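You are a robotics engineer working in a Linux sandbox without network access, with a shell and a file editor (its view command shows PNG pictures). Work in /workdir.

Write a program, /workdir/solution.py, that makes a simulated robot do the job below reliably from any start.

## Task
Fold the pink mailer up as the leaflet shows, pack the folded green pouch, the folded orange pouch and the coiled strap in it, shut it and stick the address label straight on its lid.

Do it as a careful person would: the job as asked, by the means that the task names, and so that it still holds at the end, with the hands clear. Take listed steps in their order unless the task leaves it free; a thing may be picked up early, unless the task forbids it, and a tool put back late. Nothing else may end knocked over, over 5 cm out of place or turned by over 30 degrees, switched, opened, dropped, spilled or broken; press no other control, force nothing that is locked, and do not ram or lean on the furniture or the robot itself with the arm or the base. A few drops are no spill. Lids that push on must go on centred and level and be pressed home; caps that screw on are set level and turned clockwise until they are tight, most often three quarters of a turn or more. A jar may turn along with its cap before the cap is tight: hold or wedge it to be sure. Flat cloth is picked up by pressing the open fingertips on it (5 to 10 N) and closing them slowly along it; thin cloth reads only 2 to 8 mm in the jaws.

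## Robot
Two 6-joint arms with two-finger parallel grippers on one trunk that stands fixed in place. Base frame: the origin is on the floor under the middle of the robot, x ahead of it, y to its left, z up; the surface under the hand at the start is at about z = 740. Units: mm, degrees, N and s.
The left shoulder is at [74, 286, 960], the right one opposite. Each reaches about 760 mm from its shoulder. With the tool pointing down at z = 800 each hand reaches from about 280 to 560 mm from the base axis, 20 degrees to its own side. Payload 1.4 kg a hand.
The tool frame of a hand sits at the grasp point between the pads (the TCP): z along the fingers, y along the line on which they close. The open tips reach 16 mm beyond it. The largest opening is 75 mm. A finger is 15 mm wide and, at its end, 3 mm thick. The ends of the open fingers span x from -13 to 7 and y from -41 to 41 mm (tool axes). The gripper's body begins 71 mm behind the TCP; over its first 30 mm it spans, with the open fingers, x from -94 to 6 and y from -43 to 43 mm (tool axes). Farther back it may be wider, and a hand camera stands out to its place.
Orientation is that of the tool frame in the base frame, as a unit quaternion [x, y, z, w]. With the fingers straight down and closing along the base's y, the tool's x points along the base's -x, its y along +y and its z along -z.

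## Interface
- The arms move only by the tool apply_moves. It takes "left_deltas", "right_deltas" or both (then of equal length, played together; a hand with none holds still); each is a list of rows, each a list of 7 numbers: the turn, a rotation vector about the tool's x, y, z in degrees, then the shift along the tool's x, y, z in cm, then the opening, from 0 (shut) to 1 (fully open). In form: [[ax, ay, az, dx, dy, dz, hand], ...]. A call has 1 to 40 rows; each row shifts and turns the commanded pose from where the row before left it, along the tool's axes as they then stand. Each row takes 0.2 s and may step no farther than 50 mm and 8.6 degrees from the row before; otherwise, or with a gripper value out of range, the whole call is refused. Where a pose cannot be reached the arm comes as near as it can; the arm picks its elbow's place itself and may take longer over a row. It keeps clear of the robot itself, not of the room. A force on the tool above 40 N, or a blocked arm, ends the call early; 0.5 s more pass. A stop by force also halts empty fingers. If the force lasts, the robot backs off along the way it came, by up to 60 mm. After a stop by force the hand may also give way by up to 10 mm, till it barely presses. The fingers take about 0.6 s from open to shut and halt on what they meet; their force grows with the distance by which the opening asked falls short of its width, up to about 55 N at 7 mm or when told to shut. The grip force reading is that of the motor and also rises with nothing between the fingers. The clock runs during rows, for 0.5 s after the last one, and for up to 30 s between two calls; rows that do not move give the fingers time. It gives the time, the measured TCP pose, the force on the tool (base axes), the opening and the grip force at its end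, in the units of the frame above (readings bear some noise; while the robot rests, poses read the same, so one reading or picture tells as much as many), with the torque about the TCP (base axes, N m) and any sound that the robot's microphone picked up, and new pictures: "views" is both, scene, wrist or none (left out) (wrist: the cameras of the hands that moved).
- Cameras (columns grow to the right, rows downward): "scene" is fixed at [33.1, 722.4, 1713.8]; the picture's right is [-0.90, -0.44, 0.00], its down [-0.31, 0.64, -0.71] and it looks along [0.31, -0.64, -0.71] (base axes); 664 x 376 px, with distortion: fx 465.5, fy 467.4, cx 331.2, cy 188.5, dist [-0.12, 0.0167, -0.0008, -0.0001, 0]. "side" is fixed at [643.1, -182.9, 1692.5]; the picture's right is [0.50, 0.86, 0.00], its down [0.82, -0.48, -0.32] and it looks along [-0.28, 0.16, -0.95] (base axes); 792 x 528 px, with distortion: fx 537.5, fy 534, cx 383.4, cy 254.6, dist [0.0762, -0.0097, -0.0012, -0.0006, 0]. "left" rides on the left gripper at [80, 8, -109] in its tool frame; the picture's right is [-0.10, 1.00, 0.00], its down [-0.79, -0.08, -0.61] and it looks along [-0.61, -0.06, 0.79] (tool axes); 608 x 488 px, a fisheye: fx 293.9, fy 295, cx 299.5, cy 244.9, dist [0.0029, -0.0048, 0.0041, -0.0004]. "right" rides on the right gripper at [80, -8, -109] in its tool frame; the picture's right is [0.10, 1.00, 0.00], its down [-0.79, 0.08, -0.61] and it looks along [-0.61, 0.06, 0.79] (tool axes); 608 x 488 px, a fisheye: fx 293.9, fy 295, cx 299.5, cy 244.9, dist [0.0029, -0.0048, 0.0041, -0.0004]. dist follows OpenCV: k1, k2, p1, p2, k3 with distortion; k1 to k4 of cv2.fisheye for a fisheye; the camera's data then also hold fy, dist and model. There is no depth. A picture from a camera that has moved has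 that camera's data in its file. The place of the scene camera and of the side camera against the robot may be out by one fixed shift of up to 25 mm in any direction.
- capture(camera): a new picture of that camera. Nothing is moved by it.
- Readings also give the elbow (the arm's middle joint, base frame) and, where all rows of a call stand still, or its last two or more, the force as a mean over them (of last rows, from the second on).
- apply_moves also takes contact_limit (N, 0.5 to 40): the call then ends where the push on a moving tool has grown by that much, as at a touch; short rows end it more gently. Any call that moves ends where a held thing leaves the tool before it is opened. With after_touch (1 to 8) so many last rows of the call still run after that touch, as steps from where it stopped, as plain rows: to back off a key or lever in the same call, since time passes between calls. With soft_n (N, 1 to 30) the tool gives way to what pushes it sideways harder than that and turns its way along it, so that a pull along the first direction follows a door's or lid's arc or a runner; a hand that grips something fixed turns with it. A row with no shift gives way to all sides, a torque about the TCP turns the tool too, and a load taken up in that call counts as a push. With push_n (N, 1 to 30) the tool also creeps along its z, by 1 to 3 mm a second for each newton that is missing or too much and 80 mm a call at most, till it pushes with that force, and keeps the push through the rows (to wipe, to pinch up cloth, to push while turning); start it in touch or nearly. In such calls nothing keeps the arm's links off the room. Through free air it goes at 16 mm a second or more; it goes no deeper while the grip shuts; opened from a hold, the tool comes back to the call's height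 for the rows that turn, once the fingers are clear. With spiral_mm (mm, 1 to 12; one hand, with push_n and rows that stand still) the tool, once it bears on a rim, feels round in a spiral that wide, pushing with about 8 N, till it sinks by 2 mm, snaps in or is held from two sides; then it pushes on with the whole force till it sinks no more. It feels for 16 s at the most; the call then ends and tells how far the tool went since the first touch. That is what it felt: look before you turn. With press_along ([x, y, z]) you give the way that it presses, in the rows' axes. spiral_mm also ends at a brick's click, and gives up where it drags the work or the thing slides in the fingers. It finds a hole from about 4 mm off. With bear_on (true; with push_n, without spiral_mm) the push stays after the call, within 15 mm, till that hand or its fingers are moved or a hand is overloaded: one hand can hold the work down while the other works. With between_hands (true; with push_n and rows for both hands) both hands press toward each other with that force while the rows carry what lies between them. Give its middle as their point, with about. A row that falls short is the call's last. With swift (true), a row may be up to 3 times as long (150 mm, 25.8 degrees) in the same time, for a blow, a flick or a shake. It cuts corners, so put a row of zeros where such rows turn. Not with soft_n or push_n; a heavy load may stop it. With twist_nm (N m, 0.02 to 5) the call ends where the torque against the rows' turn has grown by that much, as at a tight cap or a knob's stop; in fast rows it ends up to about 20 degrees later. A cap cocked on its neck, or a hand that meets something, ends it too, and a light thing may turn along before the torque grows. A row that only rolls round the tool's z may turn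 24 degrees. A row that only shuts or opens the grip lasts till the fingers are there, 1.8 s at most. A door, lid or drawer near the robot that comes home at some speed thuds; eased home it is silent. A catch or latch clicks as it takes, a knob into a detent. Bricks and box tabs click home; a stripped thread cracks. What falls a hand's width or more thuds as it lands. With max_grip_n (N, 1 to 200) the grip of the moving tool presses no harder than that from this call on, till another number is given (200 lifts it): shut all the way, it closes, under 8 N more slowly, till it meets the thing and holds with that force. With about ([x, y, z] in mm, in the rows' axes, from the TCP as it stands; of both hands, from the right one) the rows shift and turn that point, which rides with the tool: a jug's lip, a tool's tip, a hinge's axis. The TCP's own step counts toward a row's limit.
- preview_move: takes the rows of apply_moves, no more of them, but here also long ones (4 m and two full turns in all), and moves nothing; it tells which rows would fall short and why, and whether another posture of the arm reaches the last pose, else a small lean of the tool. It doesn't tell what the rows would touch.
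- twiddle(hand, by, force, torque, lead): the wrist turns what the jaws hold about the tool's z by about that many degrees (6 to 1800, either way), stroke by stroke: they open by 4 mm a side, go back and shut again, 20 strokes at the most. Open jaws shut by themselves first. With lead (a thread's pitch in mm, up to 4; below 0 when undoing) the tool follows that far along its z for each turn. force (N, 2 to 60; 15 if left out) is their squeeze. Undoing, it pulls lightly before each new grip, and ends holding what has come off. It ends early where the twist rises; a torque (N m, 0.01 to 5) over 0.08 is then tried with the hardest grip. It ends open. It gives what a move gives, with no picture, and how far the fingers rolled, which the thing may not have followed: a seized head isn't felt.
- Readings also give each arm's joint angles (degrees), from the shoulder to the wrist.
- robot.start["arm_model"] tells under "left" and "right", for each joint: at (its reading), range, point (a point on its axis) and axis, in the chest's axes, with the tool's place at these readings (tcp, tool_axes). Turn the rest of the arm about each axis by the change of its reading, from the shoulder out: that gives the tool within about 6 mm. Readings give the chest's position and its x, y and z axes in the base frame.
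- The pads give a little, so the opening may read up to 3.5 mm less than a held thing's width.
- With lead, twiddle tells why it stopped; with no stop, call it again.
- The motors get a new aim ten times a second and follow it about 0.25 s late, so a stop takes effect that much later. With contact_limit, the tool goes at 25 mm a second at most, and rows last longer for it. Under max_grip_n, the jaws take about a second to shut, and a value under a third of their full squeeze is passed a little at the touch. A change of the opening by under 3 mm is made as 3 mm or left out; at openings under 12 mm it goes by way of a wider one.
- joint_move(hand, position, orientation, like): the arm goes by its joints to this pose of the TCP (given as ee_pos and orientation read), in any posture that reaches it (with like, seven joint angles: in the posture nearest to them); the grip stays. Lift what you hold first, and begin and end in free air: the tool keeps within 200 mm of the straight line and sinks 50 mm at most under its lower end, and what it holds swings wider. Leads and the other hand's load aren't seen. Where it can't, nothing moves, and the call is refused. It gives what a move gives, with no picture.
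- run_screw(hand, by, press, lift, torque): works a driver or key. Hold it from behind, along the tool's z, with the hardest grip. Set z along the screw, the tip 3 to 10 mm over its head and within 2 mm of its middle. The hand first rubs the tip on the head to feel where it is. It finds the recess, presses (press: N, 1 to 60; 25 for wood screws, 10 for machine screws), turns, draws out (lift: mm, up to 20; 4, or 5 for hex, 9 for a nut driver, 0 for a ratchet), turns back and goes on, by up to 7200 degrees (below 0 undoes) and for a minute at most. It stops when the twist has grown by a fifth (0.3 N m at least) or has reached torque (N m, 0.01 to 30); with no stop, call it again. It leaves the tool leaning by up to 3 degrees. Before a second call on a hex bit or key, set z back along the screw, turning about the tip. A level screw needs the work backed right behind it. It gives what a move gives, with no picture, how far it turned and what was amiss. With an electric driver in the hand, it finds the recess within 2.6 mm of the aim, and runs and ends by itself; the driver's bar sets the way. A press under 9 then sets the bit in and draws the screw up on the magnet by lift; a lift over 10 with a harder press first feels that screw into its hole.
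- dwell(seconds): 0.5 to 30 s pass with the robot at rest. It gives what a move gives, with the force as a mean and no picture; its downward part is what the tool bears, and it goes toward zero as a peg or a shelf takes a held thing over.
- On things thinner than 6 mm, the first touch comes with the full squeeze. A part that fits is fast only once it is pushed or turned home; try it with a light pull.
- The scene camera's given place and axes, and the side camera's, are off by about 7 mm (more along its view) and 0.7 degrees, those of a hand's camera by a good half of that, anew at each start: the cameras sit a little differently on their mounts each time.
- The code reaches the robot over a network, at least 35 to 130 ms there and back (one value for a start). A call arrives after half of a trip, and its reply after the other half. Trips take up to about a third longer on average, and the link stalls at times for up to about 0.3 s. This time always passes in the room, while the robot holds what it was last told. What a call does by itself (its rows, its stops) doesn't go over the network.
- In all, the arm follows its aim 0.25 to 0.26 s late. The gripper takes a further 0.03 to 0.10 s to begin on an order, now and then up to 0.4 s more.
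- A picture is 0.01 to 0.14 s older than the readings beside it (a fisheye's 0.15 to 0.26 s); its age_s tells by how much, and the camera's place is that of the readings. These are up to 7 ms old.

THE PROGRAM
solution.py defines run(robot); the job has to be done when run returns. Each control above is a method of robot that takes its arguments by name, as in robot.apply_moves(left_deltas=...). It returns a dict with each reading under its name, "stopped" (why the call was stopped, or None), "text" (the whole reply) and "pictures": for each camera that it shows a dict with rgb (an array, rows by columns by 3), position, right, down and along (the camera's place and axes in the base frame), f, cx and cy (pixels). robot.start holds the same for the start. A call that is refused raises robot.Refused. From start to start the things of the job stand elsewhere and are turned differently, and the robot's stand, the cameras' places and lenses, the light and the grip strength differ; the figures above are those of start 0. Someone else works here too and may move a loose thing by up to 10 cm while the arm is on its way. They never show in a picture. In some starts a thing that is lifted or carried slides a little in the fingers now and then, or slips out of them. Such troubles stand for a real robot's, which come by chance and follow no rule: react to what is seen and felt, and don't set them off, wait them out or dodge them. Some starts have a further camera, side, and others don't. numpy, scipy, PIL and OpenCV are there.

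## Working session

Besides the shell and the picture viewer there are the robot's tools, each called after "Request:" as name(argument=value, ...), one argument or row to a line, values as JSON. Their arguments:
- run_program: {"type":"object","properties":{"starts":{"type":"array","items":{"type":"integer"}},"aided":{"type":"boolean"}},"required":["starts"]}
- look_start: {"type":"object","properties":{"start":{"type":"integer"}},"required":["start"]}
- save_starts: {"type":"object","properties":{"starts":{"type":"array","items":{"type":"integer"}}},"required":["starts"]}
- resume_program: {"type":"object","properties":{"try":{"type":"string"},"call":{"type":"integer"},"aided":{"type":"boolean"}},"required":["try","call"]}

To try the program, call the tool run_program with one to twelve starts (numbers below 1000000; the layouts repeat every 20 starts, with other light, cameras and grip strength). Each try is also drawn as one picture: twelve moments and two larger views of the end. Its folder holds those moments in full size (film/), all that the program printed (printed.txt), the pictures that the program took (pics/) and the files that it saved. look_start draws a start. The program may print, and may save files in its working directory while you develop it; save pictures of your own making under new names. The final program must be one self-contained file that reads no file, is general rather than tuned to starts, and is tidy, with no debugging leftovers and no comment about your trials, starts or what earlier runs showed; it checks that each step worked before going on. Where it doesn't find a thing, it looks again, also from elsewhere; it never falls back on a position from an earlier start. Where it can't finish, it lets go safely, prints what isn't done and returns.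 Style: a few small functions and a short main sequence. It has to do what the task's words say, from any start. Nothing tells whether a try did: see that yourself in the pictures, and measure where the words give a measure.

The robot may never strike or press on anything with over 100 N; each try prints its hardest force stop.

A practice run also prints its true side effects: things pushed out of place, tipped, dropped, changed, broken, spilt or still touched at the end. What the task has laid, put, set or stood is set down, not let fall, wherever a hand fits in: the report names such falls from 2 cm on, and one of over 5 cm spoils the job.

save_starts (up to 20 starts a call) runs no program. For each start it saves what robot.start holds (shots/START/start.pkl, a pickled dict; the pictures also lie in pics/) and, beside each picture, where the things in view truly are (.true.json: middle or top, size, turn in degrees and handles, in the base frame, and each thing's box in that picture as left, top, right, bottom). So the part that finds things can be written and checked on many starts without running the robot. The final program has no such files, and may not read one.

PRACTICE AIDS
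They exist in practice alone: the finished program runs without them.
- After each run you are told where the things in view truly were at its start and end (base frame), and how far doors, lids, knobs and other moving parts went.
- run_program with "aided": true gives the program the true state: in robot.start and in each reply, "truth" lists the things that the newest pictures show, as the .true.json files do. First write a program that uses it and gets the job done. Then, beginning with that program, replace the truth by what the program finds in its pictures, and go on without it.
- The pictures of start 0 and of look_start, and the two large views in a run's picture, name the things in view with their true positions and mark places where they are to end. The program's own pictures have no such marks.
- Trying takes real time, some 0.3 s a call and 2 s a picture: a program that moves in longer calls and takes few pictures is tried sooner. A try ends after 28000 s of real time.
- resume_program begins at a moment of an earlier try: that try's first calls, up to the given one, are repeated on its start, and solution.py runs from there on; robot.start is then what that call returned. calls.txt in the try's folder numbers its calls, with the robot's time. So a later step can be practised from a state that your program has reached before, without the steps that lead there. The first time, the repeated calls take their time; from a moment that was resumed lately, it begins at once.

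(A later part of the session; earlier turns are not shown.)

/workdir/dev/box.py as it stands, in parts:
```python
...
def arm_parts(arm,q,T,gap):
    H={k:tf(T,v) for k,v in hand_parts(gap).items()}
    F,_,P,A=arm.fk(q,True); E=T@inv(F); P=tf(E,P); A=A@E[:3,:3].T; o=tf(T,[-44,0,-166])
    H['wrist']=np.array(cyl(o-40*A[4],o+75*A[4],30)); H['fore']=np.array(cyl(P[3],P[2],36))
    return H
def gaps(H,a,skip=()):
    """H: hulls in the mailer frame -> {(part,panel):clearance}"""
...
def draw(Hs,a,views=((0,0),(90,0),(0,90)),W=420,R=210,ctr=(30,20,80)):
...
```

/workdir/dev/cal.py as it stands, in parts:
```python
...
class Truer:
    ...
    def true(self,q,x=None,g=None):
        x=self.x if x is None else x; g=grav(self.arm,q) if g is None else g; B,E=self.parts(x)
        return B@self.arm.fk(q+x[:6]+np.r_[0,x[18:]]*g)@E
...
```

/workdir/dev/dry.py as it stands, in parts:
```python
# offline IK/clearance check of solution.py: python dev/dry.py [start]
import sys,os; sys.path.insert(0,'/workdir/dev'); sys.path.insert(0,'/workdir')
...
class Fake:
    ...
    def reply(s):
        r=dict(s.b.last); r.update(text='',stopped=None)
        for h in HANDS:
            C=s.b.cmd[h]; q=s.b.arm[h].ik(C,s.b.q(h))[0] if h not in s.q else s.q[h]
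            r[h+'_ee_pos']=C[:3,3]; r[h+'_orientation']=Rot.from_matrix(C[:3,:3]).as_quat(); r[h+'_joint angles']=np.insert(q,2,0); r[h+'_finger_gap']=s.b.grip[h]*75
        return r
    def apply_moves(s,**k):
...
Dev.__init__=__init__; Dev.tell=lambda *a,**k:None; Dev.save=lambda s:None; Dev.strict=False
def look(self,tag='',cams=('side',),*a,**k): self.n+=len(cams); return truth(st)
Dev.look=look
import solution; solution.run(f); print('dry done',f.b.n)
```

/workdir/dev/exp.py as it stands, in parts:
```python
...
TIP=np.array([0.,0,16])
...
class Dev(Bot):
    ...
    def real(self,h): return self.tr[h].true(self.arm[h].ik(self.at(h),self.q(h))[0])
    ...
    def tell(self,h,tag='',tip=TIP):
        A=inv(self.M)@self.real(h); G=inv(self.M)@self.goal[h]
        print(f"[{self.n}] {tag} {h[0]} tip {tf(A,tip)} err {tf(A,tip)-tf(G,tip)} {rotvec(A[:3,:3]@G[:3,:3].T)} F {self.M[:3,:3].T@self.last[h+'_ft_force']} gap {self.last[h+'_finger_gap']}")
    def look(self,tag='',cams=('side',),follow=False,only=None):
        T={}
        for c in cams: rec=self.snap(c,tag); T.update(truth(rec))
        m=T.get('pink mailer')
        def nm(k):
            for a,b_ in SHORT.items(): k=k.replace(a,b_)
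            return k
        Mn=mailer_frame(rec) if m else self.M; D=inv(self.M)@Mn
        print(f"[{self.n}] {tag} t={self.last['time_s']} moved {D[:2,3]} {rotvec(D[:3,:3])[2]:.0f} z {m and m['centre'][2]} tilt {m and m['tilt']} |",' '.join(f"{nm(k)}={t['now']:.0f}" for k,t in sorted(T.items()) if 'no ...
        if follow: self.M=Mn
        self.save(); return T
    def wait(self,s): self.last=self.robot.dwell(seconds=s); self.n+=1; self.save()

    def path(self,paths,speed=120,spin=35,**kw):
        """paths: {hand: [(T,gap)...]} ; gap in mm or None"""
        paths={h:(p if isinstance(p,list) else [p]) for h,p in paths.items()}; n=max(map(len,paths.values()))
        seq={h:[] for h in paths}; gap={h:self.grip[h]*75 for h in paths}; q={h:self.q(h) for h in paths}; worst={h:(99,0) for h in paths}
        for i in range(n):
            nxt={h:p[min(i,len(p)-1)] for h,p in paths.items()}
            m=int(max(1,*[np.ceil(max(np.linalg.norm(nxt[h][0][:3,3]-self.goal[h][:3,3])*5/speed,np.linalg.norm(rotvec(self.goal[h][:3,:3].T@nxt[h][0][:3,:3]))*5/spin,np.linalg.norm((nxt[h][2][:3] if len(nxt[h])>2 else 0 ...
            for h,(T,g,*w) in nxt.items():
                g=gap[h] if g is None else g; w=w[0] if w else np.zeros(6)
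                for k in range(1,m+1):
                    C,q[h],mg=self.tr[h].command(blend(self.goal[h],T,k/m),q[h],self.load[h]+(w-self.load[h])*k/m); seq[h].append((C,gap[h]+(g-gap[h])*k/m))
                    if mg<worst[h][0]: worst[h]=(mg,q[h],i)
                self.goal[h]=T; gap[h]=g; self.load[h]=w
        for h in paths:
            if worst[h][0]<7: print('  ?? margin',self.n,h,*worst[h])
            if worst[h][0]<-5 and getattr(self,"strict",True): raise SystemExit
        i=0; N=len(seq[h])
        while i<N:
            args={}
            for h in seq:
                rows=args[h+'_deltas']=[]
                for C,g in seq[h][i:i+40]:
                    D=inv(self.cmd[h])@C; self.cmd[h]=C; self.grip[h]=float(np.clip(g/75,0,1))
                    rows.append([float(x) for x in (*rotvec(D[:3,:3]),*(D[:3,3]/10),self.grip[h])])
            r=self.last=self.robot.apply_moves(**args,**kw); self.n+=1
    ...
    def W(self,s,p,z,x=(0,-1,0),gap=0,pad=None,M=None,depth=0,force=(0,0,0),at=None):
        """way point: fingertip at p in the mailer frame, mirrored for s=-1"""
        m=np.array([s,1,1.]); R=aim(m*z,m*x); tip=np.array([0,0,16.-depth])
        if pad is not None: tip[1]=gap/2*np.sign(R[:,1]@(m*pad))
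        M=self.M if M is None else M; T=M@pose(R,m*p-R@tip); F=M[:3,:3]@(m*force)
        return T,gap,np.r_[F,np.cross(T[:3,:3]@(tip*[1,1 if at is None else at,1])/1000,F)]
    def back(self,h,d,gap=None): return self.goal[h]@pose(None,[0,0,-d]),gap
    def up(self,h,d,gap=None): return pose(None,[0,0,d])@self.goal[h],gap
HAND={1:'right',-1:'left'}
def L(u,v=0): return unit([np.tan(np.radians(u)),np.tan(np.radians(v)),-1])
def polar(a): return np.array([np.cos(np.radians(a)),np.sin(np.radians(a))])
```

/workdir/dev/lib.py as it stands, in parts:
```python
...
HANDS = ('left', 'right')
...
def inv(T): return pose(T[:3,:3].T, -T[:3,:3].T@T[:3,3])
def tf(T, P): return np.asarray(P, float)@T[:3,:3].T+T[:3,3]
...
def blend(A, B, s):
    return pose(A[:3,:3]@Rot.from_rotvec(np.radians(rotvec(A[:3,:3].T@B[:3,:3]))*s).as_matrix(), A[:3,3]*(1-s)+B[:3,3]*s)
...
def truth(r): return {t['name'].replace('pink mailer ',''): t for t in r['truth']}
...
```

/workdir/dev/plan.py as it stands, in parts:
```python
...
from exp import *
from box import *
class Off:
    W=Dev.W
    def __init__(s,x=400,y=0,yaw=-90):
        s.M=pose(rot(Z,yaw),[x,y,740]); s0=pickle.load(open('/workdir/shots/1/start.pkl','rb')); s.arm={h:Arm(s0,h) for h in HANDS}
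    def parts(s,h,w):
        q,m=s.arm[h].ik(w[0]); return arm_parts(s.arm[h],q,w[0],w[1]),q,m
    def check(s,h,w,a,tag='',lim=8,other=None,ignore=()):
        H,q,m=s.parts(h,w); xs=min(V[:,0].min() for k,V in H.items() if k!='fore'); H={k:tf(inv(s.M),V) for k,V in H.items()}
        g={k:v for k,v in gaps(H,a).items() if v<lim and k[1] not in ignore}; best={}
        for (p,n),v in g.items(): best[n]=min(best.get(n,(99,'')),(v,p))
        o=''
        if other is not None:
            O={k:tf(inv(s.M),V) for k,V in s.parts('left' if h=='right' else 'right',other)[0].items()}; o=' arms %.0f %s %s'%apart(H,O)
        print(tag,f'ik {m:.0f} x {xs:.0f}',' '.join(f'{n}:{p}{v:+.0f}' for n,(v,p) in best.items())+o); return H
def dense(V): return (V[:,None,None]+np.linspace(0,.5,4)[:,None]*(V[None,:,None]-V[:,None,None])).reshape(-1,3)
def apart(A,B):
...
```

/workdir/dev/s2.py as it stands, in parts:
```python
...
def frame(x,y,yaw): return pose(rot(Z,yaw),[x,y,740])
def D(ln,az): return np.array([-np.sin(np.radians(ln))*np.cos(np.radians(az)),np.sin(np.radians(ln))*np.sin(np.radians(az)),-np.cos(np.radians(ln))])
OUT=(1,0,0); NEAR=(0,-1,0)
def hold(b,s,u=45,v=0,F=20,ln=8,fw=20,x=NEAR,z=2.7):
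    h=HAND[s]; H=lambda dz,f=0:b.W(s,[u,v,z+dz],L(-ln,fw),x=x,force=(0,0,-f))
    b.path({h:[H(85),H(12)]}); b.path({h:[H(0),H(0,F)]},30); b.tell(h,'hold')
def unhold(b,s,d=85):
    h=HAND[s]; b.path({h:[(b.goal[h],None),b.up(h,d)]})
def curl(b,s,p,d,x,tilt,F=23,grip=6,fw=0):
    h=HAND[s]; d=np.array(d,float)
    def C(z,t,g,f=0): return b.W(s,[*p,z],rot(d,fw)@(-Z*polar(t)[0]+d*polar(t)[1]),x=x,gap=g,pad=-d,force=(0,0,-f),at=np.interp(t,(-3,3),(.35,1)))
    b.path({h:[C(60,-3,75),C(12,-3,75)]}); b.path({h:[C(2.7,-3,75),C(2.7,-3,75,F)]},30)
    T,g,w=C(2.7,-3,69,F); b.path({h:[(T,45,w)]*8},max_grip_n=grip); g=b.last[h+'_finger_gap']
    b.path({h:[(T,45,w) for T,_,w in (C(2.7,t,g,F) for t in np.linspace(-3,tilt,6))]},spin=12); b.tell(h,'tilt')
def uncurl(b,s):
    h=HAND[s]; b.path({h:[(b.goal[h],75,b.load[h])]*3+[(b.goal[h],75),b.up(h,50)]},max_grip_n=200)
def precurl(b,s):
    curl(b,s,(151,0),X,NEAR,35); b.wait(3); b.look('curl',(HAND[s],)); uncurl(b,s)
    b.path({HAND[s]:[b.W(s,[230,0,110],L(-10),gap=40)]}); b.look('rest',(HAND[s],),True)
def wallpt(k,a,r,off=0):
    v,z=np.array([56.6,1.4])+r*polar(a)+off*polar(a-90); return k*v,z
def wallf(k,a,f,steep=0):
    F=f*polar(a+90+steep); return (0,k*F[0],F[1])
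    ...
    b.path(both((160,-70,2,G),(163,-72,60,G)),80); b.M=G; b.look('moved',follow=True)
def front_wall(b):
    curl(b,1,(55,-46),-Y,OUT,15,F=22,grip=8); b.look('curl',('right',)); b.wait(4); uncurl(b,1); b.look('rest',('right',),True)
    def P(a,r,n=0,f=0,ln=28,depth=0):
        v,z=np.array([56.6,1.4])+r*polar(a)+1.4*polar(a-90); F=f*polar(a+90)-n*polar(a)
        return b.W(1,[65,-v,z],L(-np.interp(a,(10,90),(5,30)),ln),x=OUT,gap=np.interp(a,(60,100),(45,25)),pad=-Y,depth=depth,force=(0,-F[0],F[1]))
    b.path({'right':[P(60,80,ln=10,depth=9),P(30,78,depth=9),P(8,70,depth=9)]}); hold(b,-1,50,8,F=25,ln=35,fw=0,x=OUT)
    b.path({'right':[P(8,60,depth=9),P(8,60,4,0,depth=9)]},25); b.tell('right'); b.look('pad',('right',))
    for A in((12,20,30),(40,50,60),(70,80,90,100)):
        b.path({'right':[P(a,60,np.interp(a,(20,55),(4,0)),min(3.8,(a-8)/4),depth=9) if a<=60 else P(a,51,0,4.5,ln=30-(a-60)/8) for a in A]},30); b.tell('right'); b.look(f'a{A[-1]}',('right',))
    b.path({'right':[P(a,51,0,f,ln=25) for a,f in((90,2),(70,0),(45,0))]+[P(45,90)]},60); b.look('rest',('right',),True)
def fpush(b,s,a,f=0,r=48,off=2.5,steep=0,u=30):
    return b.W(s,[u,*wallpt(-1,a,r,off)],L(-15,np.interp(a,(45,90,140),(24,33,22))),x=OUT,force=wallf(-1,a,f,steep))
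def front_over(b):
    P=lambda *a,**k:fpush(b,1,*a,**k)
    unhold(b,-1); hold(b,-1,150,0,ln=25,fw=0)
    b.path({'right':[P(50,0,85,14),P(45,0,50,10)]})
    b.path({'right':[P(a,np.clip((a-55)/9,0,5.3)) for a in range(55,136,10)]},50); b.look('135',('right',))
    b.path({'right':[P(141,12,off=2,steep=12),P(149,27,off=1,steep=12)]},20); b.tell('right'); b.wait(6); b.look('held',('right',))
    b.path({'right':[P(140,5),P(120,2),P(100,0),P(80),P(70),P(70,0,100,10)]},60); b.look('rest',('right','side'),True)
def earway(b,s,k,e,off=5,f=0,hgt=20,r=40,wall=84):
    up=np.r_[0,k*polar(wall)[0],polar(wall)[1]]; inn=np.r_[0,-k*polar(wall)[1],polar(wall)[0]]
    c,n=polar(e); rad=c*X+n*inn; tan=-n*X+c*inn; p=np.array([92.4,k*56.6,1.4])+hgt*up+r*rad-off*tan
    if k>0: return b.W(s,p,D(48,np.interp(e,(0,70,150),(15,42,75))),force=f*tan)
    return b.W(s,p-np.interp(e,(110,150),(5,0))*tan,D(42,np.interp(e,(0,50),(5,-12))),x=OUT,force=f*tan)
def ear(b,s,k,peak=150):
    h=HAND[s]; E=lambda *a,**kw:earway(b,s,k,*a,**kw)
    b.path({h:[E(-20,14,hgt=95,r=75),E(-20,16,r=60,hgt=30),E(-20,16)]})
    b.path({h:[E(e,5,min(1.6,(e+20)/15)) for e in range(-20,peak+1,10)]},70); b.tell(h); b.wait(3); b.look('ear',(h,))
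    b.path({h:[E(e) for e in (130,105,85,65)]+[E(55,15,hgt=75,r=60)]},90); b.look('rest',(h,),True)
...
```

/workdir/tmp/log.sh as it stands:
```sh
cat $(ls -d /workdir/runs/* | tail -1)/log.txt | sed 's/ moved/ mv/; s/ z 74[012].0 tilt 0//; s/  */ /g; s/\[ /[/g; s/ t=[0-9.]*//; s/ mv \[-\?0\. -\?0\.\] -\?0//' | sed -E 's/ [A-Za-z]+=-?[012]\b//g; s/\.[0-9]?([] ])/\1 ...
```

Request:
resume_program(
  try="032_start1",
  call=10,
  aided=true,
)

```text
start 1: the program ran to its end; ended at 251 s after 103 calls; force stops 1, the hardest at 239 N; side effects: post box is still touched; picture: runs/049_start1/film.png
truly, at the start (base frame, mm): pink mailer middle [390.0, 30.0, 741.0], turned -79.0 degrees; folded green pouch middle [590.0, -368.0, 749.0], turned -75.0 degrees; pink mailer inside top [394.0, 31.0, 743.0], turned -79.0 degrees; folded orange pouch middle [447.0, -394.0, 749.0], turned 95.0 degrees; coiled strap middle [584.0, -140.0, 749.0], turned -96.0 degrees; address label middle [617.0, 230.0, 815.0], turned -74.0 degrees; pink mailer left inner wall middle [353.0, 220.0, 741.0], turned to 0.0 degrees (shut 90.0, open 0.0); pink mailer left wall top middle [359.0, 188.0, 741.0], turned to 0.0 degrees (shut 90.0, open 0.0); pink mailer left outer wall middle [366.0, 154.0, 741.0], turned to -0.0 degrees (shut 90.0, open 0.0); pink mailer left front ear middle [283.0, 129.0, 741.0], turned to -0.0 degrees (shut 90.0, open 0.0); pink mailer left back ear middle [452.0, 162.0, 741.0], turned to 0.0 degrees (shut 90.0, open 0.0); pink mailer left lid wing middle [539.0, 168.0, 741.0], turned to 0.0 degrees (shut 90.0, open 0.0)
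truly, at the end (base frame, mm): pink mailer middle [396.0, 15.0, 741.0], turned -79.0 degrees; folded green pouch middle [590.0, -368.0, 749.0], turned -75.0 degrees; pink mailer inside top [400.0, 16.0, 743.0], turned -79.0 degrees; folded orange pouch middle [447.0, -394.0, 749.0], turned 95.0 degrees; coiled strap middle [484.0, -491.0, 749.0], turned -134.0 degrees; address label middle [617.0, 230.0, 815.0], turned -74.0 degrees; pink mailer left outer wall middle [371.0, 139.0, 742.0], turned to 0.0 degrees (shut 90.0, open 0.0); pink mailer back wall middle [456.0, 27.0, 772.0], turned to 82.0 degrees (shut 90.0, open 0.0); pink mailer right wall top middle [427.0, -142.0, 742.0], turned to 0.3 degrees (shut 90.0, open 0.0); pink mailer front wall middle [311.0, -2.0, 745.0], turned to 7.6 degrees (shut 90.0, open 0.0); pink mailer right outer wall middle [421.0, -109.0, 742.0], turned to 0.0 degrees (shut 90.0, open 0.0); pink mailer right inner wall middle [434.0, -175.0, 742.0], turned to -0.4 degrees (shut 90.0, open 0.0); pink mailer left front ear middle [289.0, 114.0, 746.0], turned to 1.2 degrees (shut 90.0, open 0.0); pink mailer left back ear middle [448.0, 140.0, 768.0], turned to -38.0 degrees (shut 90.0, open 0.0); pink mailer right front ear middle [335.0, -117.0, 745.0], turned to 0.1 degrees (shut 90.0, open 0.0); pink mailer left wall top middle [365.0, 173.0, 742.0], turned to 2.2 degrees (shut 90.0, open 0.0)
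truly, parts that move: pink mailer left inner wall turns from 90 (shut) to 0 (open) degrees: 0 at the start, 0 to 26.9 on the way, 9.8 at the end; pink mailer left wall top turns from 90 (shut) to 0 (open) degrees: 0 at the start, 0 to 15.4 on the way, 2.2 at the end; pink mailer left outer wall turns from 90 (shut) to 0 (open) degrees: -0 at the start, -0.1 to 0.7 on the way, 0 at the end; pink mailer left front ear turns from 90 (shut) to 0 (open) degrees: -0 at the start, -0 to 1.4 on the way, 1.2 at the end; pink mailer left back ear turns from 90 (shut) to 0 (open) degrees: 0 at the start, -78.8 to 8.6 on the way, -38 at the end; pink mailer left lid wing turns from 90 (shut) to 0 (open) degrees: 0 at the start, -1.1 to 0 on the way, -1 at the end; pink mailer right lid wing turns from 90 (shut) to 0 (open) degrees: 0 at the start, 0 to 0 on the way, 0 at the end; pink mailer right back ear turns from 90 (shut) to 0 (open) degrees: 0 at the start, -78.8 to 0.2 on the way, -42.9 at the end
```

```bash
cd /workdir && sh tmp/log.sh
```

```text
[14] tilt r tip [172 0 11] err [-8 0 -11] [0 2 -0] F [-0 -1 20] gap 43.3
[16] curl |
[19] rest |
[23] tilt l tip [-178 -0 19] err [1 -0 -3] [-0 -0 0] F [-0 -0 24] gap 66.2
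[25] curl mv [-2 0] 0 | Linn=27 Ltop=15
[28] rest mv [-2 0] 0 | Linn=10
[33] tilt l tip [-110 82 3] err [-0 2 -1] [0 0 0] F [-0 -0 24] gap 64.0
[34] curl mv [0 2] 0 | bwall=7 Lbear=8 Linn=10
[35] r tip [66 259 11] err [10 4 -0] [-0 -0 -1] F [3 -0 0] gap 0.0
[37] under mv [-2 -1] 2 z 743 tilt 1 | bwall=3 Linn=10
[39] hold l tip [-54 -34 2] err [-4 0 0] [0 0 0 ] F [-1 -0 23 ] gap 0.0
[40] r tip [53 101 184] err [5 7 -4 ] [-0 -0 -1] F [1 4 0] gap 0.0
[41] up mv [-5 3] 5 | bwall=74 Linn=10 lid=11
[45] low mv [-5 3] 5 | bwall=35
[47] hold l tip [-155 -16 -0] err [-3 -1 -2] [0 1 -0] F [-1 -1 22] gap 0.0
[48] r tip [11 -35 96] err [1 -4 -0] [-1 -0 0] F [0 -1 1 ] gap 0.0
[49] over | bwall=132 Linn=10 lid=8
[50] r tip [9 15 39] err [-0 -7 3] [-1 0 -0] F [0 0 7 ] gap 0.0
[51] slid | bwall=139 Lbear=-5 Linn=10 Rbear=-5
[52] r tip [10 -0 21] err [0 -16 -5] [-4 -0 -0] F [-0 11 25] gap 0.0
[53] press | bwall=148 Lbear=-24 Linn=10 Rbear=-24
[55] held | bwall=163 Lbear=-79 Linn=10 Rbear=-79
[58] rest | Lbear=-43 Linn=10 Rbear=-37
[64] mv moved [-16 -27] 9 | Lbear=-43 Linn=10
[68] tilt r tip [54 -82 7] err [-0 -2 -4] [0 -0 0] F [0 -1 21] gap 68.5
[69] curl mv [-0 -1 ] 0 | fwall=20 Lbear=-43 Linn=10
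[72] rest mv [-0 -1 ] 0 | fwall=6 Lbear=-43 Linn=10
 . 74 ['the left forearm leant on something, up to 7 N']
 . 75 ['the left forearm leant on something, up to 13 N', 'stopped in row 7 (left hand): the force on the tool passed its limit at 239 N (the readings are from after the 
 !! stopped in row 7 (left hand): the force on the tool passed its limit at 239 N (the readings are from after the stop); the commanded pose is now the measured one
[75] hold l tip [-49 24 6] err [0 0 0] [0 0 0] F [-1 -1 0 ] gap 0.0
[76] r tip [63 -80 18] err [-1 11 7] [2 0 -0] F [-0 -0 0] gap 45.5
[77] pad mv [1 15 ] -1 | bwall=81 fwall=8 Lbear=-38 Linn=10
[78] r tip [50 -55 55] err [-12 29 22] [6 2 -0] F [-2 1 -0] gap 45.5
[79] a30 mv [4 21] 2 | bwall=83 fwall=8 Lbear=-38 Linn=10
[80] r tip [52 -37 76] err [-9 26 20] [5 2 -0] F [-2 1 -2 ] gap 45.5
[81] a60 mv [4 21] 2 | bwall=83 fwall=8 Lbear=-38 Linn=10
[82] r tip [61 -9 77] err [-3 28 20] [6 1 -0] F [1 0 0] gap 24.4
[83] a100 mv [4 21] 2 | bwall=83 fwall=8 Lbear=-38
[85] rest mv [4 21] 2 | bwall=83 fwall=8 Lbear=-38 Linn=10
[88] hold l tip [-154 0 0] err [-4 0 -2] [0 1 -0] F [-0 0 22] gap 0.0
[91] 135 | bwall=83 fwall=8 Lbear=-38 Linn=10
[92] r tip [52 -35 0 ] err [22 -19 -27 ] [-4 -3 -0] F [-0 -3 17] gap 0.0
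[94] held | bwall=83 fwall=8 Lbear=-38 Linn=10
[97] rest | bwall=83 fwall=8 Lbear=-38 Linn=10
[101] hold l tip [-50 -3 1] err [-5 -3 -1] [-0 1 0] F [-2 -0 26 ] gap 0.0
[103] r tip [54 43 35] err [-5 9 11] [1 1 0] F [0 -0 -1] gap 0.0
[105] ear | bwall=82 fwall=8 Lbear=-38 Rbear=-43
[107] rest | bwall=82 fwall=8 Lbear=-38 Rbear=-43
[109] r tip [58 -45 20] err [-1 -11 -3] [-3 0 0] F [-1 2 -0] gap 0.0
[111] ear | bwall=82 fwall=8 Lbear=-38 Rbear=-43
[113] rest | bwall=82 fwall=8 Lbear=-38
```

```bash
cd /workdir
python - <<'E'
import sys; sys.path.insert(0,'dev')
from plan import *
S=pickle.load(open('runs/049_start1/states.pkl','rb')); o=Off(); tr=pickle.load(open('dev/cal_1.pkl','rb'))
for k in (73,74,75):
    cmd,grip,goal,M,last=S[k]; Hs=[]
    for h in HANDS:
        q=np.array(last[h+'_joint angles'])[J]; H=arm_parts(o.arm[h],q,tr[h].true(q),last[h+'_finger_gap']); Hs.append({n:tf(inv(M),V) for n,V in H.items()})
    for a in (83,90,95):
        print(k,a,{n:round(v) for n,v in gaps(Hs[0],{'back':a}).items() if v<15 and n[0][:3] not in('tip','fin')})
    print(apart(*Hs),last['left_joint angles'])
cv2.imwrite('tmp/o2.png',draw(Hs,{'back':90},R=260,ctr=(0,20,130)))
E
ls runs/049_start1/film; python tmp/show.py last all 53,55,58,59,64,72,77 4 400
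```

```text
73 83 {}
73 90 {}
73 95 {('wrist', 'tuck'): 9}
(np.float64(63.50184496336517), 'body', 'body') [26.8, 20.4, 0.0, 120.0, 39.4, 79.8, -64.3]
74 83 {('body', 'lid'): -2, ('body', 'tuck'): 10, ('body', 'Lwing'): -3, ('wrist', 'tuck'): -2}
74 90 {('body', 'lid'): -14, ('body', 'tuck'): -10, ('body', 'Lwing'): -14, ('neck', 'lid'): 5, ('neck', 'tuck'): 8, ('neck', 'Lwing'): 6, ('wrist', 'tuck'): -13}
74 95 {('body', 'lid'): -19, ('body', 'tuck'): -13, ('body', 'Lwing'): -19, ('neck', 'lid'): -8, ('neck', 'tuck'): -7, ('neck', 'Lwing'): -8, ('stalk', 'Lwing'): 9, ('wrist', 'tuck'): -10}
(np.float64(69.83404048403847), 'body', 'fin-1') [26.9, 30.0, 0.0, 119.0, 6.5, 61.1, -49.9]
75 83 {('body', 'back'): 11, ('body', 'lid'): -2, ('body', 'tuck'): 12, ('body', 'Lbear'): 8, ('body', 'Lwing'): -3, ('wrist', 'lid'): 8, ('wrist', 'tuck'): -4, ('wrist', 'Lwing'): 14}
75 90 {('body', 'back'): 10, ('body', 'lid'): -11, ('body', 'tuck'): 9, ('body', 'Lbear'): 7, ('body', 'Lwing'): -12, ('neck', 'lid'): 7, ('neck', 'Lwing'): 7, ('wrist', 'lid'): 0, ('wrist', 'tuck'): -18, ('wrist', 'Lwing'): 6}
75 95 {('body', 'back'): 10, ('body', 'lid'): -19, ('body', 'tuck'): 9, ('body', 'Lbear'): 7, ('body', 'Lwing'): -19, ('neck', 'lid'): -3, ('neck', 'tuck'): 6, ('neck', 'Lwing'): -4, ('stalk', 'Lwing'): 13, ('wrist', 'lid'): -3, ('wrist', 'tuck'): -13, ('wrist', 'Lwing'): 3}
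(np.float64(63.93541834060743), 'body', 'fin-1') [26.5, 34.1, 0.0, 119.6, 5.0, 62.4, -50.0]
00_0s.png
01_18s.png
02_32s.png
03_53s.png
04_73s.png
05_93s.png
06_104s.png
07_131s.png
08_157s.png
09_191s.png
10_218s.png
11_251s.png
/workdir/runs/049_start1 6
```

View /workdir/tmp/o2.png

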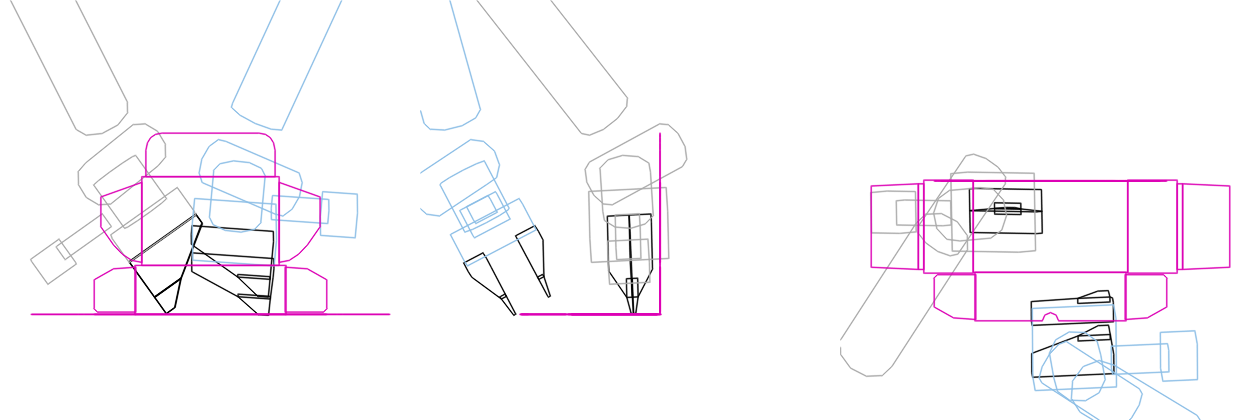

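View /workdir/tmp/o.png

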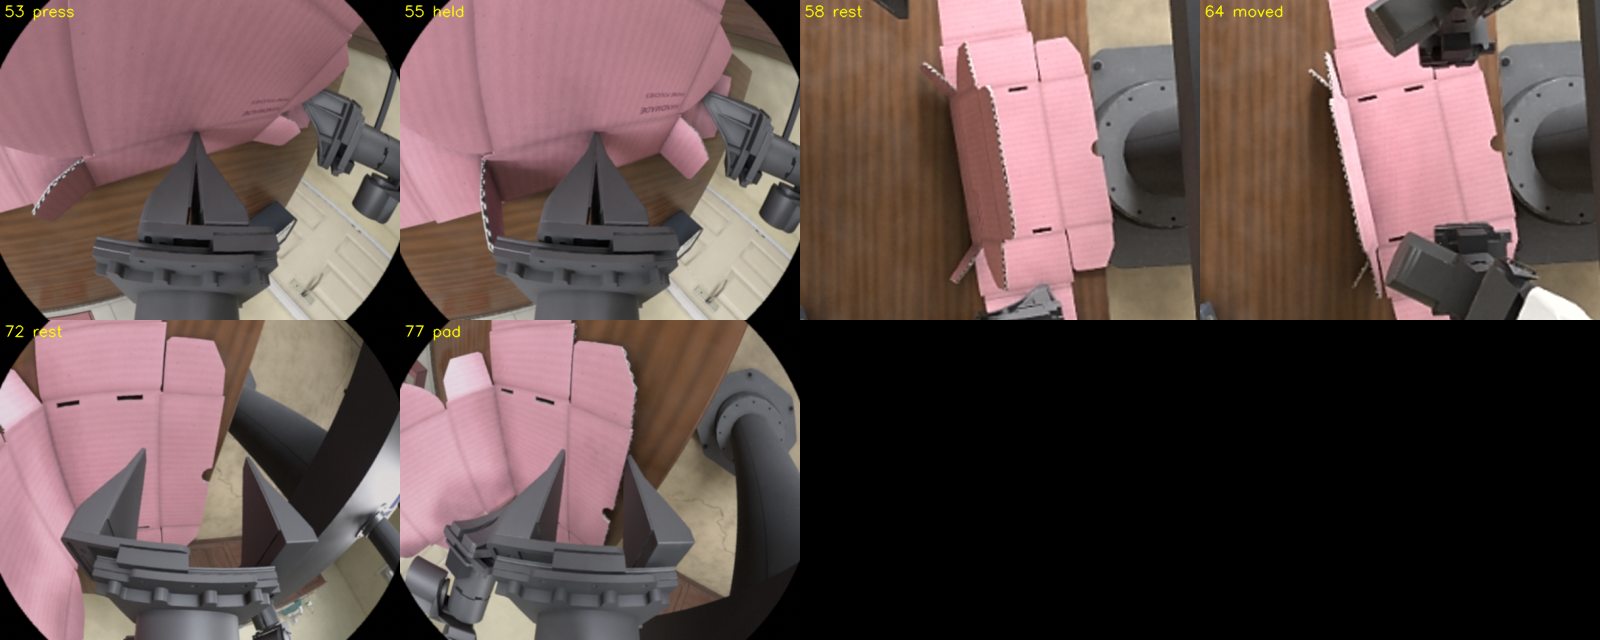

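```bash
cd /workdir && python - <<'E'
s=open('dev/exp.py').read()
s=s.replace("seq[h].append((C,gap[h]+(g-gap[h])*k/m))","seq[h].append((C,gap[h]+(g-gap[h])*k/m)); goals[h].append(blend(self.goal[h],T,k/m))")
s=s.replace("        seq={h:[] for h in paths}; gap=","        goals={h:[] for h in paths}; seq={h:[] for h in paths}; gap=")
s=s.replace("        i=0; N=len(seq[h])","        self.check(goals,seq); i=0; N=len(seq[h])")
s=s.replace("    def back(self,h,d","    ang={}\n    def check(self,*a): pass\n    def back(self,h,d")
open('dev/exp.py','w').write(s)
s=open('dev/dry.py').read()
s=s.replace("import solution;","""from box import *
from plan import apart
def check(b,goals,seq):
    N=len(next(iter(goals.values()))); best={}
    for i in sorted({*range(1,N,3),N-1}):
        Hs={}
        for h in HANDS:
            T,g=(goals[h][i],seq[h][i][1]) if h in goals else (b.goal[h],b.grip[h]*75)
            Hs[h]={n:tf(inv(b.M),V) for n,V in arm_parts(b.arm[h],b.arm[h].ik(T,b.q(h))[0],T,g).items()}
            if h in goals:
                for (p,n),v in gaps({k:V for k,V in Hs[h].items() if k[:3]!='tip'},b.ang).items():
                    if v<(1 if p[:3]=='fin' else 10): best[h[0]+':'+n]=min(best.get(h[0]+':'+n,(99,)),(round(v),p,i))
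    if best: print('   HIT',b.n+1,'rows',N,' '.join(f'{k}/{p}{v:+d}@{i}' for k,(v,p,i) in best.items()),file=sys.stderr)
Dev.check=check
import solution;""")
open('dev/dry.py','w').write(s)
s=open('dev/s2.py').read()
s=s.replace("hold(b,-1,50,8,F=25,ln=35,fw=0,x=OUT)","hold(b,-1,50,8,F=25,ln=30,fw=16,x=OUT)").replace("hold(b,-1,150,0,ln=25,fw=0)","hold(b,-1,150,0,ln=25,fw=15)")
s=s.replace("def front_wall(b):\n    curl(b,1,(55,-46),-Y,OUT,15,F=22,grip=8); b.look('curl',('right',)); b.wait(4); uncurl(b,1); b.look('rest',('right',),True)\n","def front_curl(b):\n    curl(b,1,(55,-46),-Y,OUT,15,F=22,grip=8); b.look('curl',('right',)); b.wait(4); uncurl(b,1); b.look('rest',('right',),True)\ndef front_wall(b):\n")
s=s.replace("""    b.path({'right':[P(141,12,off=2,steep=12),P(149,27,off=1,steep=12)]},20); b.tell('right'); b.wait(6); b.look('held',('right',))
""","""    for f in range(12,31,3):
        a=angle(b,'right',-1); b.path({'right':[P(a+3,f,off=1.5,steep=12)]*8},20); b.look(f'{f} {angle(b,"right",-1):.0f}',('right',))
        if angle(b,'right',-1)>149: break
    b.path({'right':[P(150,10,off=1.5,steep=12)]},20); b.wait(3); b.look('held',('right',))
""")
s=s.replace("def fpush(","def angle(b,h,k):\n    p=tf(inv(b.M)@b.real(h),TIP); return np.degrees(np.arctan2(p[2]-1.4,k*p[1]-56.6))+3\ndef fpush(")
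s=s.replace("def ear(b,s,k,peak=150):","def ear(b,s,k,e0=-20,peak=150):").replace("E(-20,14,hgt=95,r=75),E(-20,16,r=60,hgt=30),E(-20,16)","E(e0,14,hgt=95,r=85),E(e0,16,r=70,hgt=30),E(e0,16)").replace("(e+20)/15)) for e in range(-20,","(e-e0)/15)) for e in range(e0,")
s=s.replace("np.interp(e,(0,70,150),(15,42,75))","np.interp(e,(-40,0,70,150),(-15,12,42,75))").replace("np.interp(e,(0,50),(5,-12))","np.interp(e,(-30,0,50),(15,5,-12))")
open('dev/s2.py','w').write(s)
E
cat > solution.py <<'E'
import sys; sys.path.insert(0,'/workdir/dev')
from s2 import *
def run(robot):
    b=Dev(robot,('049_start1',72)); A=b.ang; A.update(back=90,Lbear=-43,Rbear=-40)
    P=lambda v,z,M=None:b.W(1,[0,v,z],L(0,42),gap=75,M=M); G=frame(400,0,-90)
    b.path({'left':[b.W(-1,[230,-40,110],D(20,20))],'right':[P(10,90),P(30,14)]}); b.path({'right':[P(50,14),P(53,14,G)]},50); b.tell('right'); b.M=G; b.path({'right':[P(20,30),P(0,90)]}); b.look('pushed',('right',),True)
    front_wall(b); front_over(b); A.update(front=88,Lfear=-18,Rfear=-18)
    unhold(b,-1); b.path({'right':[b.W(1,[200,-40,110],D(40,20))]}); hold(b,-1)
    ear(b,1,1,-40); A.update(Rbear=88); ear(b,1,-1); A.update(Rfear=88)
E
python dev/dry.py 1
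```

```text
  ?? margin 117 right -99 [ 3.2 87.4  5.6 95.1 44.7 -3.8] 0
dry done 129   HIT 73 rows 19 r:lid/fin-1-3@7 r:tuck/fin-1-3@7
   HIT 74 rows 6 r:back/fin+1-11@5 r:lid/body-19@4 r:Rwing/fin-1-7@5 r:tuck/body+4@4
   HIT 91 rows 18 l:tuck/body-6@4 l:Lwing/body+8@16
   HIT 92 rows 9 l:Lwing/body+9@1
   HIT 100 rows 29 r:base/fin+1+0@10 r:table/fin+1-18@22 r:front/fin+1-8@19
   HIT 102 rows 13 r:table/fin+1-12@1 r:front/fin+1-7@1
   HIT 114 rows 11 l:Lwing/body+8@7
   HIT 116 rows 9 l:tuck/fin+1-9@4 l:lid/fin+1-9@7 l:Lwing/body-5@7
   HIT 117 rows 9 l:lid/fin+1-9@1 l:Lwing/body-5@1 l:tuck/wrist-1@1
   DRY 118 rows 13 {'right ik': (1, 7)}
   HIT 119 rows 20 r:Rwing/fin+1-1@13 r:lid/body+9@19
   HIT 122 rows 10 r:Rwing/fin+1+1@4
   HIT 125 rows 18 r:Rfear/fin-1-2@1 r:lid/body+0@13 r:Rwing/body-1@13 r:tuck/body+7@16
   HIT 128 rows 9 r:lid/body+1@1 r:tuck/body+10@1 r:Rwing/body+1@1
```

```bash
cd /workdir && python - <<'E'
s=open('dev/exp.py').read()
s=s.replace("        if follow: self.M=Mn\n","        if follow: self.M=Mn\n        self.now={nm(k).replace('wall',''):t['now'] for k,t in T.items() if 'now' in t}\n")
open('dev/exp.py','w').write(s)
s=open('dev/dry.py').read()
s=s.replace("self.n+=len(cams); return truth(st)","self.n+=len(cams); self.now={}; return truth(st)")
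s=s.replace("s.b.grip[h]*75\n        return r","s.b.grip[h]*75+4\n        return r")
open('dev/dry.py','w').write(s)
s=open('dev/s2.py').read()
s+='''
def ready(b,*S): b.path({HAND[s]:[b.W(s,[200,-50,120],D(25,50))] for s in S})
def hold(b,s,u=45,v=-5,F=20,ln=8,fw=28,x=NEAR,z=2.7):
    h=HAND[s]; H=lambda dz,f=0:b.W(s,[u,v,z+dz],L(-ln,fw),x=x,force=(0,0,-f))
    b.path({h:[H(85),H(12)]}); b.path({h:[H(0),H(0,F)]},30); b.tell(h,'hold')
def curl(b,s,p,d,x,tilt,F=23,grip=6,fw=0,span=71):
    h=HAND[s]; d=np.array(d,float)
    for t0,at in((-3.5,.25),(-4.5,.1),(-6,0)):
        def C(z,t,g,f=0): return b.W(s,[*p,z],rot(d,fw)@(-Z*polar(t)[0]+d*polar(t)[1]),x=x,gap=g,pad=-d,force=(0,0,-f),at=np.interp(t,(t0,t0+6),(at,1)))
        b.path({h:[C(60,t0,75),C(12,t0,75)]},max_grip_n=200); b.path({h:[C(2.7,t0,75),C(2.7,t0,75,F)]},30)
        T,g,w=C(2.7,t0,span-2,F); b.path({h:[(T,span-11,w)]*8},max_grip_n=grip); g=b.last[h+'_finger_gap']; b.tell(h,'shut')
        if g>span-9: break
        b.path({h:[(T,g),b.up(h,20)]})
    b.path({h:[(T,span-16,w) for T,_,w in (C(2.7,t,g,F) for t in np.linspace(t0,tilt,6))]},spin=12); b.tell(h,'tilt')
def press_wall(b,P,key,goal=151):
    a=138; h='right'
    for f in range(12,36,2):
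        b.path({h:[P(a+2,f)]*8},20); b.tell(h); b.look(f'{f}',(h,),only=('bwall','fwall','Rbear','Rfear')); a=b.now.get(key,a+5)
        if a>=goal: break
    b.path({h:[P(a,9)]},40); b.wait(3); b.look('held',(h,))
def back_up(b):
    def P(a,u,r,ln,az,f=0,off=0,steep=0): return b.W(1,[u,*wallpt(1,a,r,off)],D(ln,az),force=wallf(1,a,f,steep))
    b.path({'right':[P(25,170,160,45,30),P(8,125,195,60,30)]})
    curl(b,-1,(110,48),Y,OUT,5,grip=8,span=66); b.look('curl',('left',))
    b.path({'right':[P(2,100,198,62,30),P(3,56,198,62,30)]},60); b.tell('right'); uncurl(b,-1); b.look('under',('right',))
    hold(b,-1,50,-35,ln=25,fw=0,x=OUT)
    up=lambda A:[P(a,np.interp(a,(5,25),(55,48)),198-max(0,a-60)/3,62,30-a/3.2,min(a/15,1.2),min(a/10,5)) for a in A]
    b.path({'right':up(np.arange(5,81,5))},100); b.tell('right'); b.look('up',('right',)); b.wait(2)
    b.path({'right':[w[:2] for w in up(np.arange(75,24,-10))]},100); unhold(b,-1); b.look('low',('right',),True)
    hold(b,-1,152,-15,ln=30,fw=0)
    b.path({'right':up(np.arange(30,96,5))+[P(105,10,175,55,0,1.3,5),P(120,10,150,48,0,1.5,5),P(135,10,130,42,0,1.9,5)]},100); b.tell('right'); b.look('over',('right',))
    b.path({'right':[P(136,10,100,38,0,2.5,4),P(137,10,70,34,0,3.6,3),P(138,10,48,30,0,5.3,3)]},60); b.tell('right'); b.look('slid',('right',))
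    press_wall(b,lambda a,f:P(a,10,48,30,0,f,2,12),'b')
    b.path({'right':[P(140,10,48,30,0,5,3),P(125,30,50,42,0,2,7),P(105,50,50,52,0,1,8),P(80,70,50,52,0,0,10),P(70,120,50,52,0,0,22),P(70,190,80,45,10,0,22)]},80); b.look('rest',('right','side'),True)
def shove(b,G):
    both=lambda *w:{HAND[s]:[b.W(s,[72,v,z],L(-20,34),x=OUT,M=M) for v,z,M in w] for s in(1,-1)}
    b.path(both((20,90,b.M),(30,16,b.M))); b.path(both(*[(53,16,blend(b.M,G,t)) for t in np.linspace(0,1,4)]),50); b.M=G
    b.path(both((25,20,G),(10,90,G))); b.look('shoved',('right',),True)
def front_curl(b):
    b.path({'right':[b.W(1,[100,-70,90],L(0,5),x=OUT,gap=75)]})
    curl(b,1,(55,-46),-Y,OUT,15,F=22,grip=8); b.look('curl',('right',)); b.wait(3); uncurl(b,1); b.look('rest',('right',),True)
def front_over(b):
    P=lambda *a,**k:fpush(b,1,*a,**k)
    unhold(b,-1); b.path({'left':[b.W(-1,[130,-20,100],L(-25,20),x=OUT)]}); hold(b,-1,150,0,ln=25,fw=20,x=OUT)
    b.path({'right':[P(50,0,85,14),P(45,0,50,10)]})
    b.path({'right':[P(a,np.clip((a-55)/9,0,5.3)) for a in range(55,136,10)]},50); b.look('135',('right',))
    press_wall(b,lambda a,f:P(a,f,off=1.5,steep=12),'f')
    b.path({'right':[P(140,5),P(120,2),P(100,0),P(80),P(70),P(70,0,100,10)]},60); b.look('rest',('right','side'),True)
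def earway(b,s,k,e,off=5,f=0,hgt=20,r=None,wall=84):
    up=np.r_[0,k*polar(wall)[0],polar(wall)[1]]; inn=np.r_[0,-k*polar(wall)[1],polar(wall)[0]]
    r=r or np.interp(e,(-40,10),(52,38))
    c,n=polar(e); rad=c*X+n*inn; tan=-n*X+c*inn; p=np.array([92.4,k*56.6,1.4])+hgt*up+r*rad-off*tan
    if k>0: return b.W(s,p,D(48,np.interp(e,(-30,0,70,150),(10,15,45,80))),force=f*tan)
    return b.W(s,p-np.interp(e,(110,150),(5,0))*tan,D(42,np.interp(e,(-30,0,50),(15,5,-2))),x=OUT,force=f*tan)
'''
open('dev/s2.py','w').write(s)
E
cat > solution.py <<'E'
import sys; sys.path.insert(0,'/workdir/dev')
from s2 import *
def run(robot):
    b=Dev(robot,('032_start1',10)); A=b.ang
    precurl(b,1); precurl(b,-1)
    back_up(b); A.update(back=89,Lbear=-20,Rbear=-20); unhold(b,-1)
    b.path({'right':[b.W(1,[260,0,150],D(30,30))]}); ready(b,1,-1)
    shove(b,frame(402,0,-90)); b.path({'left':[b.W(-1,[170,-30,120],L(-25,20),x=OUT)]})
    front_curl(b); front_wall(b); front_over(b); A.update(front=88,Lfear=-18,Rfear=-18)
    unhold(b,-1); ready(b,1,-1); hold(b,-1)
    ear(b,1,1); A.update(Rbear=88); ear(b,1,-1); A.update(Rfear=88)
E
python dev/dry.py 1
```

```text
dry done 128   HIT 35 rows 7 r:table/body+6@4
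   DRY 67 rows 19 {'arms': (12, 18)}
   HIT 68 rows 9 l:back/fin-1-11@8 l:lid/body-19@8 l:Lbear/fin+1+0@7 l:Lwing/body-19@8 r:back/fin+1-10@8 r:Rbear/fin+1-8@8 r:Rwing/body-19@8 r:lid/body-19@8 l:tuck/wrist-1@8
   DRY 68 rows 9 {'arms': (11, 6)}
   DRY 69 rows 5 {'arms': (12, 0)}
   HIT 116 rows 9 l:front/body+9@1 l:Lfear/body+10@1
   HIT 118 rows 18 r:Rwing/body+4@10
   HIT 121 rows 11 r:Rwing/body+8@4
   HIT 124 rows 18 r:Rfear/fin-1+1@1
```

```bash
cd /workdir && sed -i 's/b.W(s,\[72,v,z\],L(-20,34)/b.W(s,[78,v,z],L(-24,34)/' dev/s2.py
```

```text
(no output)
```

Request:
resume_program(
  try="032_start1",
  call=10,
  aided=true,
)

```text
start 1: the program ran to its end; ended at 286 s after 136 calls; force stops 1, the hardest at 41 N; side effects: none; picture: runs/050_start1/film.png
truly, at the start (base frame, mm): pink mailer middle [390.0, 30.0, 741.0], turned -79.0 degrees; folded green pouch middle [590.0, -368.0, 749.0], turned -75.0 degrees; pink mailer inside top [394.0, 31.0, 743.0], turned -79.0 degrees; folded orange pouch middle [447.0, -394.0, 749.0], turned 95.0 degrees; coiled strap middle [584.0, -140.0, 749.0], turned -96.0 degrees; address label middle [617.0, 230.0, 815.0], turned -74.0 degrees; pink mailer left inner wall middle [353.0, 220.0, 741.0], turned to 0.0 degrees (shut 90.0, open 0.0); pink mailer left wall top middle [359.0, 188.0, 741.0], turned to 0.0 degrees (shut 90.0, open 0.0); pink mailer left outer wall middle [366.0, 154.0, 741.0], turned to -0.0 degrees (shut 90.0, open 0.0); pink mailer left front ear middle [283.0, 129.0, 741.0], turned to -0.0 degrees (shut 90.0, open 0.0); pink mailer left back ear middle [452.0, 162.0, 741.0], turned to 0.0 degrees (shut 90.0, open 0.0); pink mailer left lid wing middle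 [539.0, 168.0, 741.0], turned to 0.0 degrees (shut 90.0, open 0.0)
truly, at the end (base frame, mm): pink mailer middle [406.0, 110.0, 741.0], turned -96.0 degrees; folded green pouch middle [590.0, -368.0, 749.0], turned -75.0 degrees; pink mailer inside top [410.0, 110.0, 743.0], turned -96.0 degrees; folded orange pouch middle [447.0, -394.0, 749.0], turned 95.0 degrees; coiled strap middle [484.0, -491.0, 749.0], turned -134.0 degrees; address label middle [617.0, 230.0, 815.0], turned -74.0 degrees; pink mailer back wall middle [467.0, 104.0, 772.0], turned to 81.0 degrees (shut 90.0, open 0.0); pink mailer right wall top middle [389.0, -49.0, 742.0], turned to -0.1 degrees (shut 90.0, open 0.0); pink mailer right inner wall middle [386.0, -82.0, 745.0], turned to 5.2 degrees (shut 90.0, open 0.0); pink mailer right outer wall middle [393.0, -16.0, 742.0], turned to 0.8 degrees (shut 90.0, open 0.0); pink mailer right back ear middle [463.0, -12.0, 769.0], turned to -20.6 degrees (shut 90.0, open 0.0); pink mailer right front ear middle [309.0, 2.0, 745.0], turned to 0.1 degrees (shut 90.0, open 0.0); pink mailer front wall middle [319.0, 119.0, 745.0], turned to 6.0 degrees (shut 90.0, open 0.0); pink mailer lid middle [480.0, 103.0, 856.0], turned to 0.3 degrees (shut 90.0, open 0.0); pink mailer right lid wing middle [469.0, -4.0, 857.0], turned to 0.6 degrees (shut 90.0, open 0.0); pink mailer left back ear middle [489.0, 217.0, 769.0], turned to -27.3 degrees (shut 90.0, open 0.0)
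truly, parts that move: pink mailer left inner wall turns from 90 (shut) to 0 (open) degrees: 0 at the start, 0 to 30.5 on the way, 11.9 at the end; pink mailer left wall top turns from 90 (shut) to 0 (open) degrees: 0 at the start, 0 to 11.5 on the way, 0.3 at the end; pink mailer left outer wall turns from 90 (shut) to 0 (open) degrees: -0 at the start, -0.2 to 0.7 on the way, -0 at the end; pink mailer left front ear turns from 90 (shut) to 0 (open) degrees: -0 at the start, -0 to 1.4 on the way, 1.1 at the end; pink mailer left back ear turns from 90 (shut) to 0 (open) degrees: 0 at the start, -56.2 to 6.6 on the way, -27.3 at the end; pink mailer left lid wing turns from 90 (shut) to 0 (open) degrees: 0 at the start, 0 to 0 on the way, 0 at the end; pink mailer right back ear turns from 90 (shut) to 0 (open) degrees: 0.2 at the start, -56.2 to 0.2 on the way, -20.6 at the end; pink mailer right wall top turns from 90 (shut) to 0 (open) degrees: 0 at the start, -0.4 to 0.2 on the way, -0.1 at the end
```

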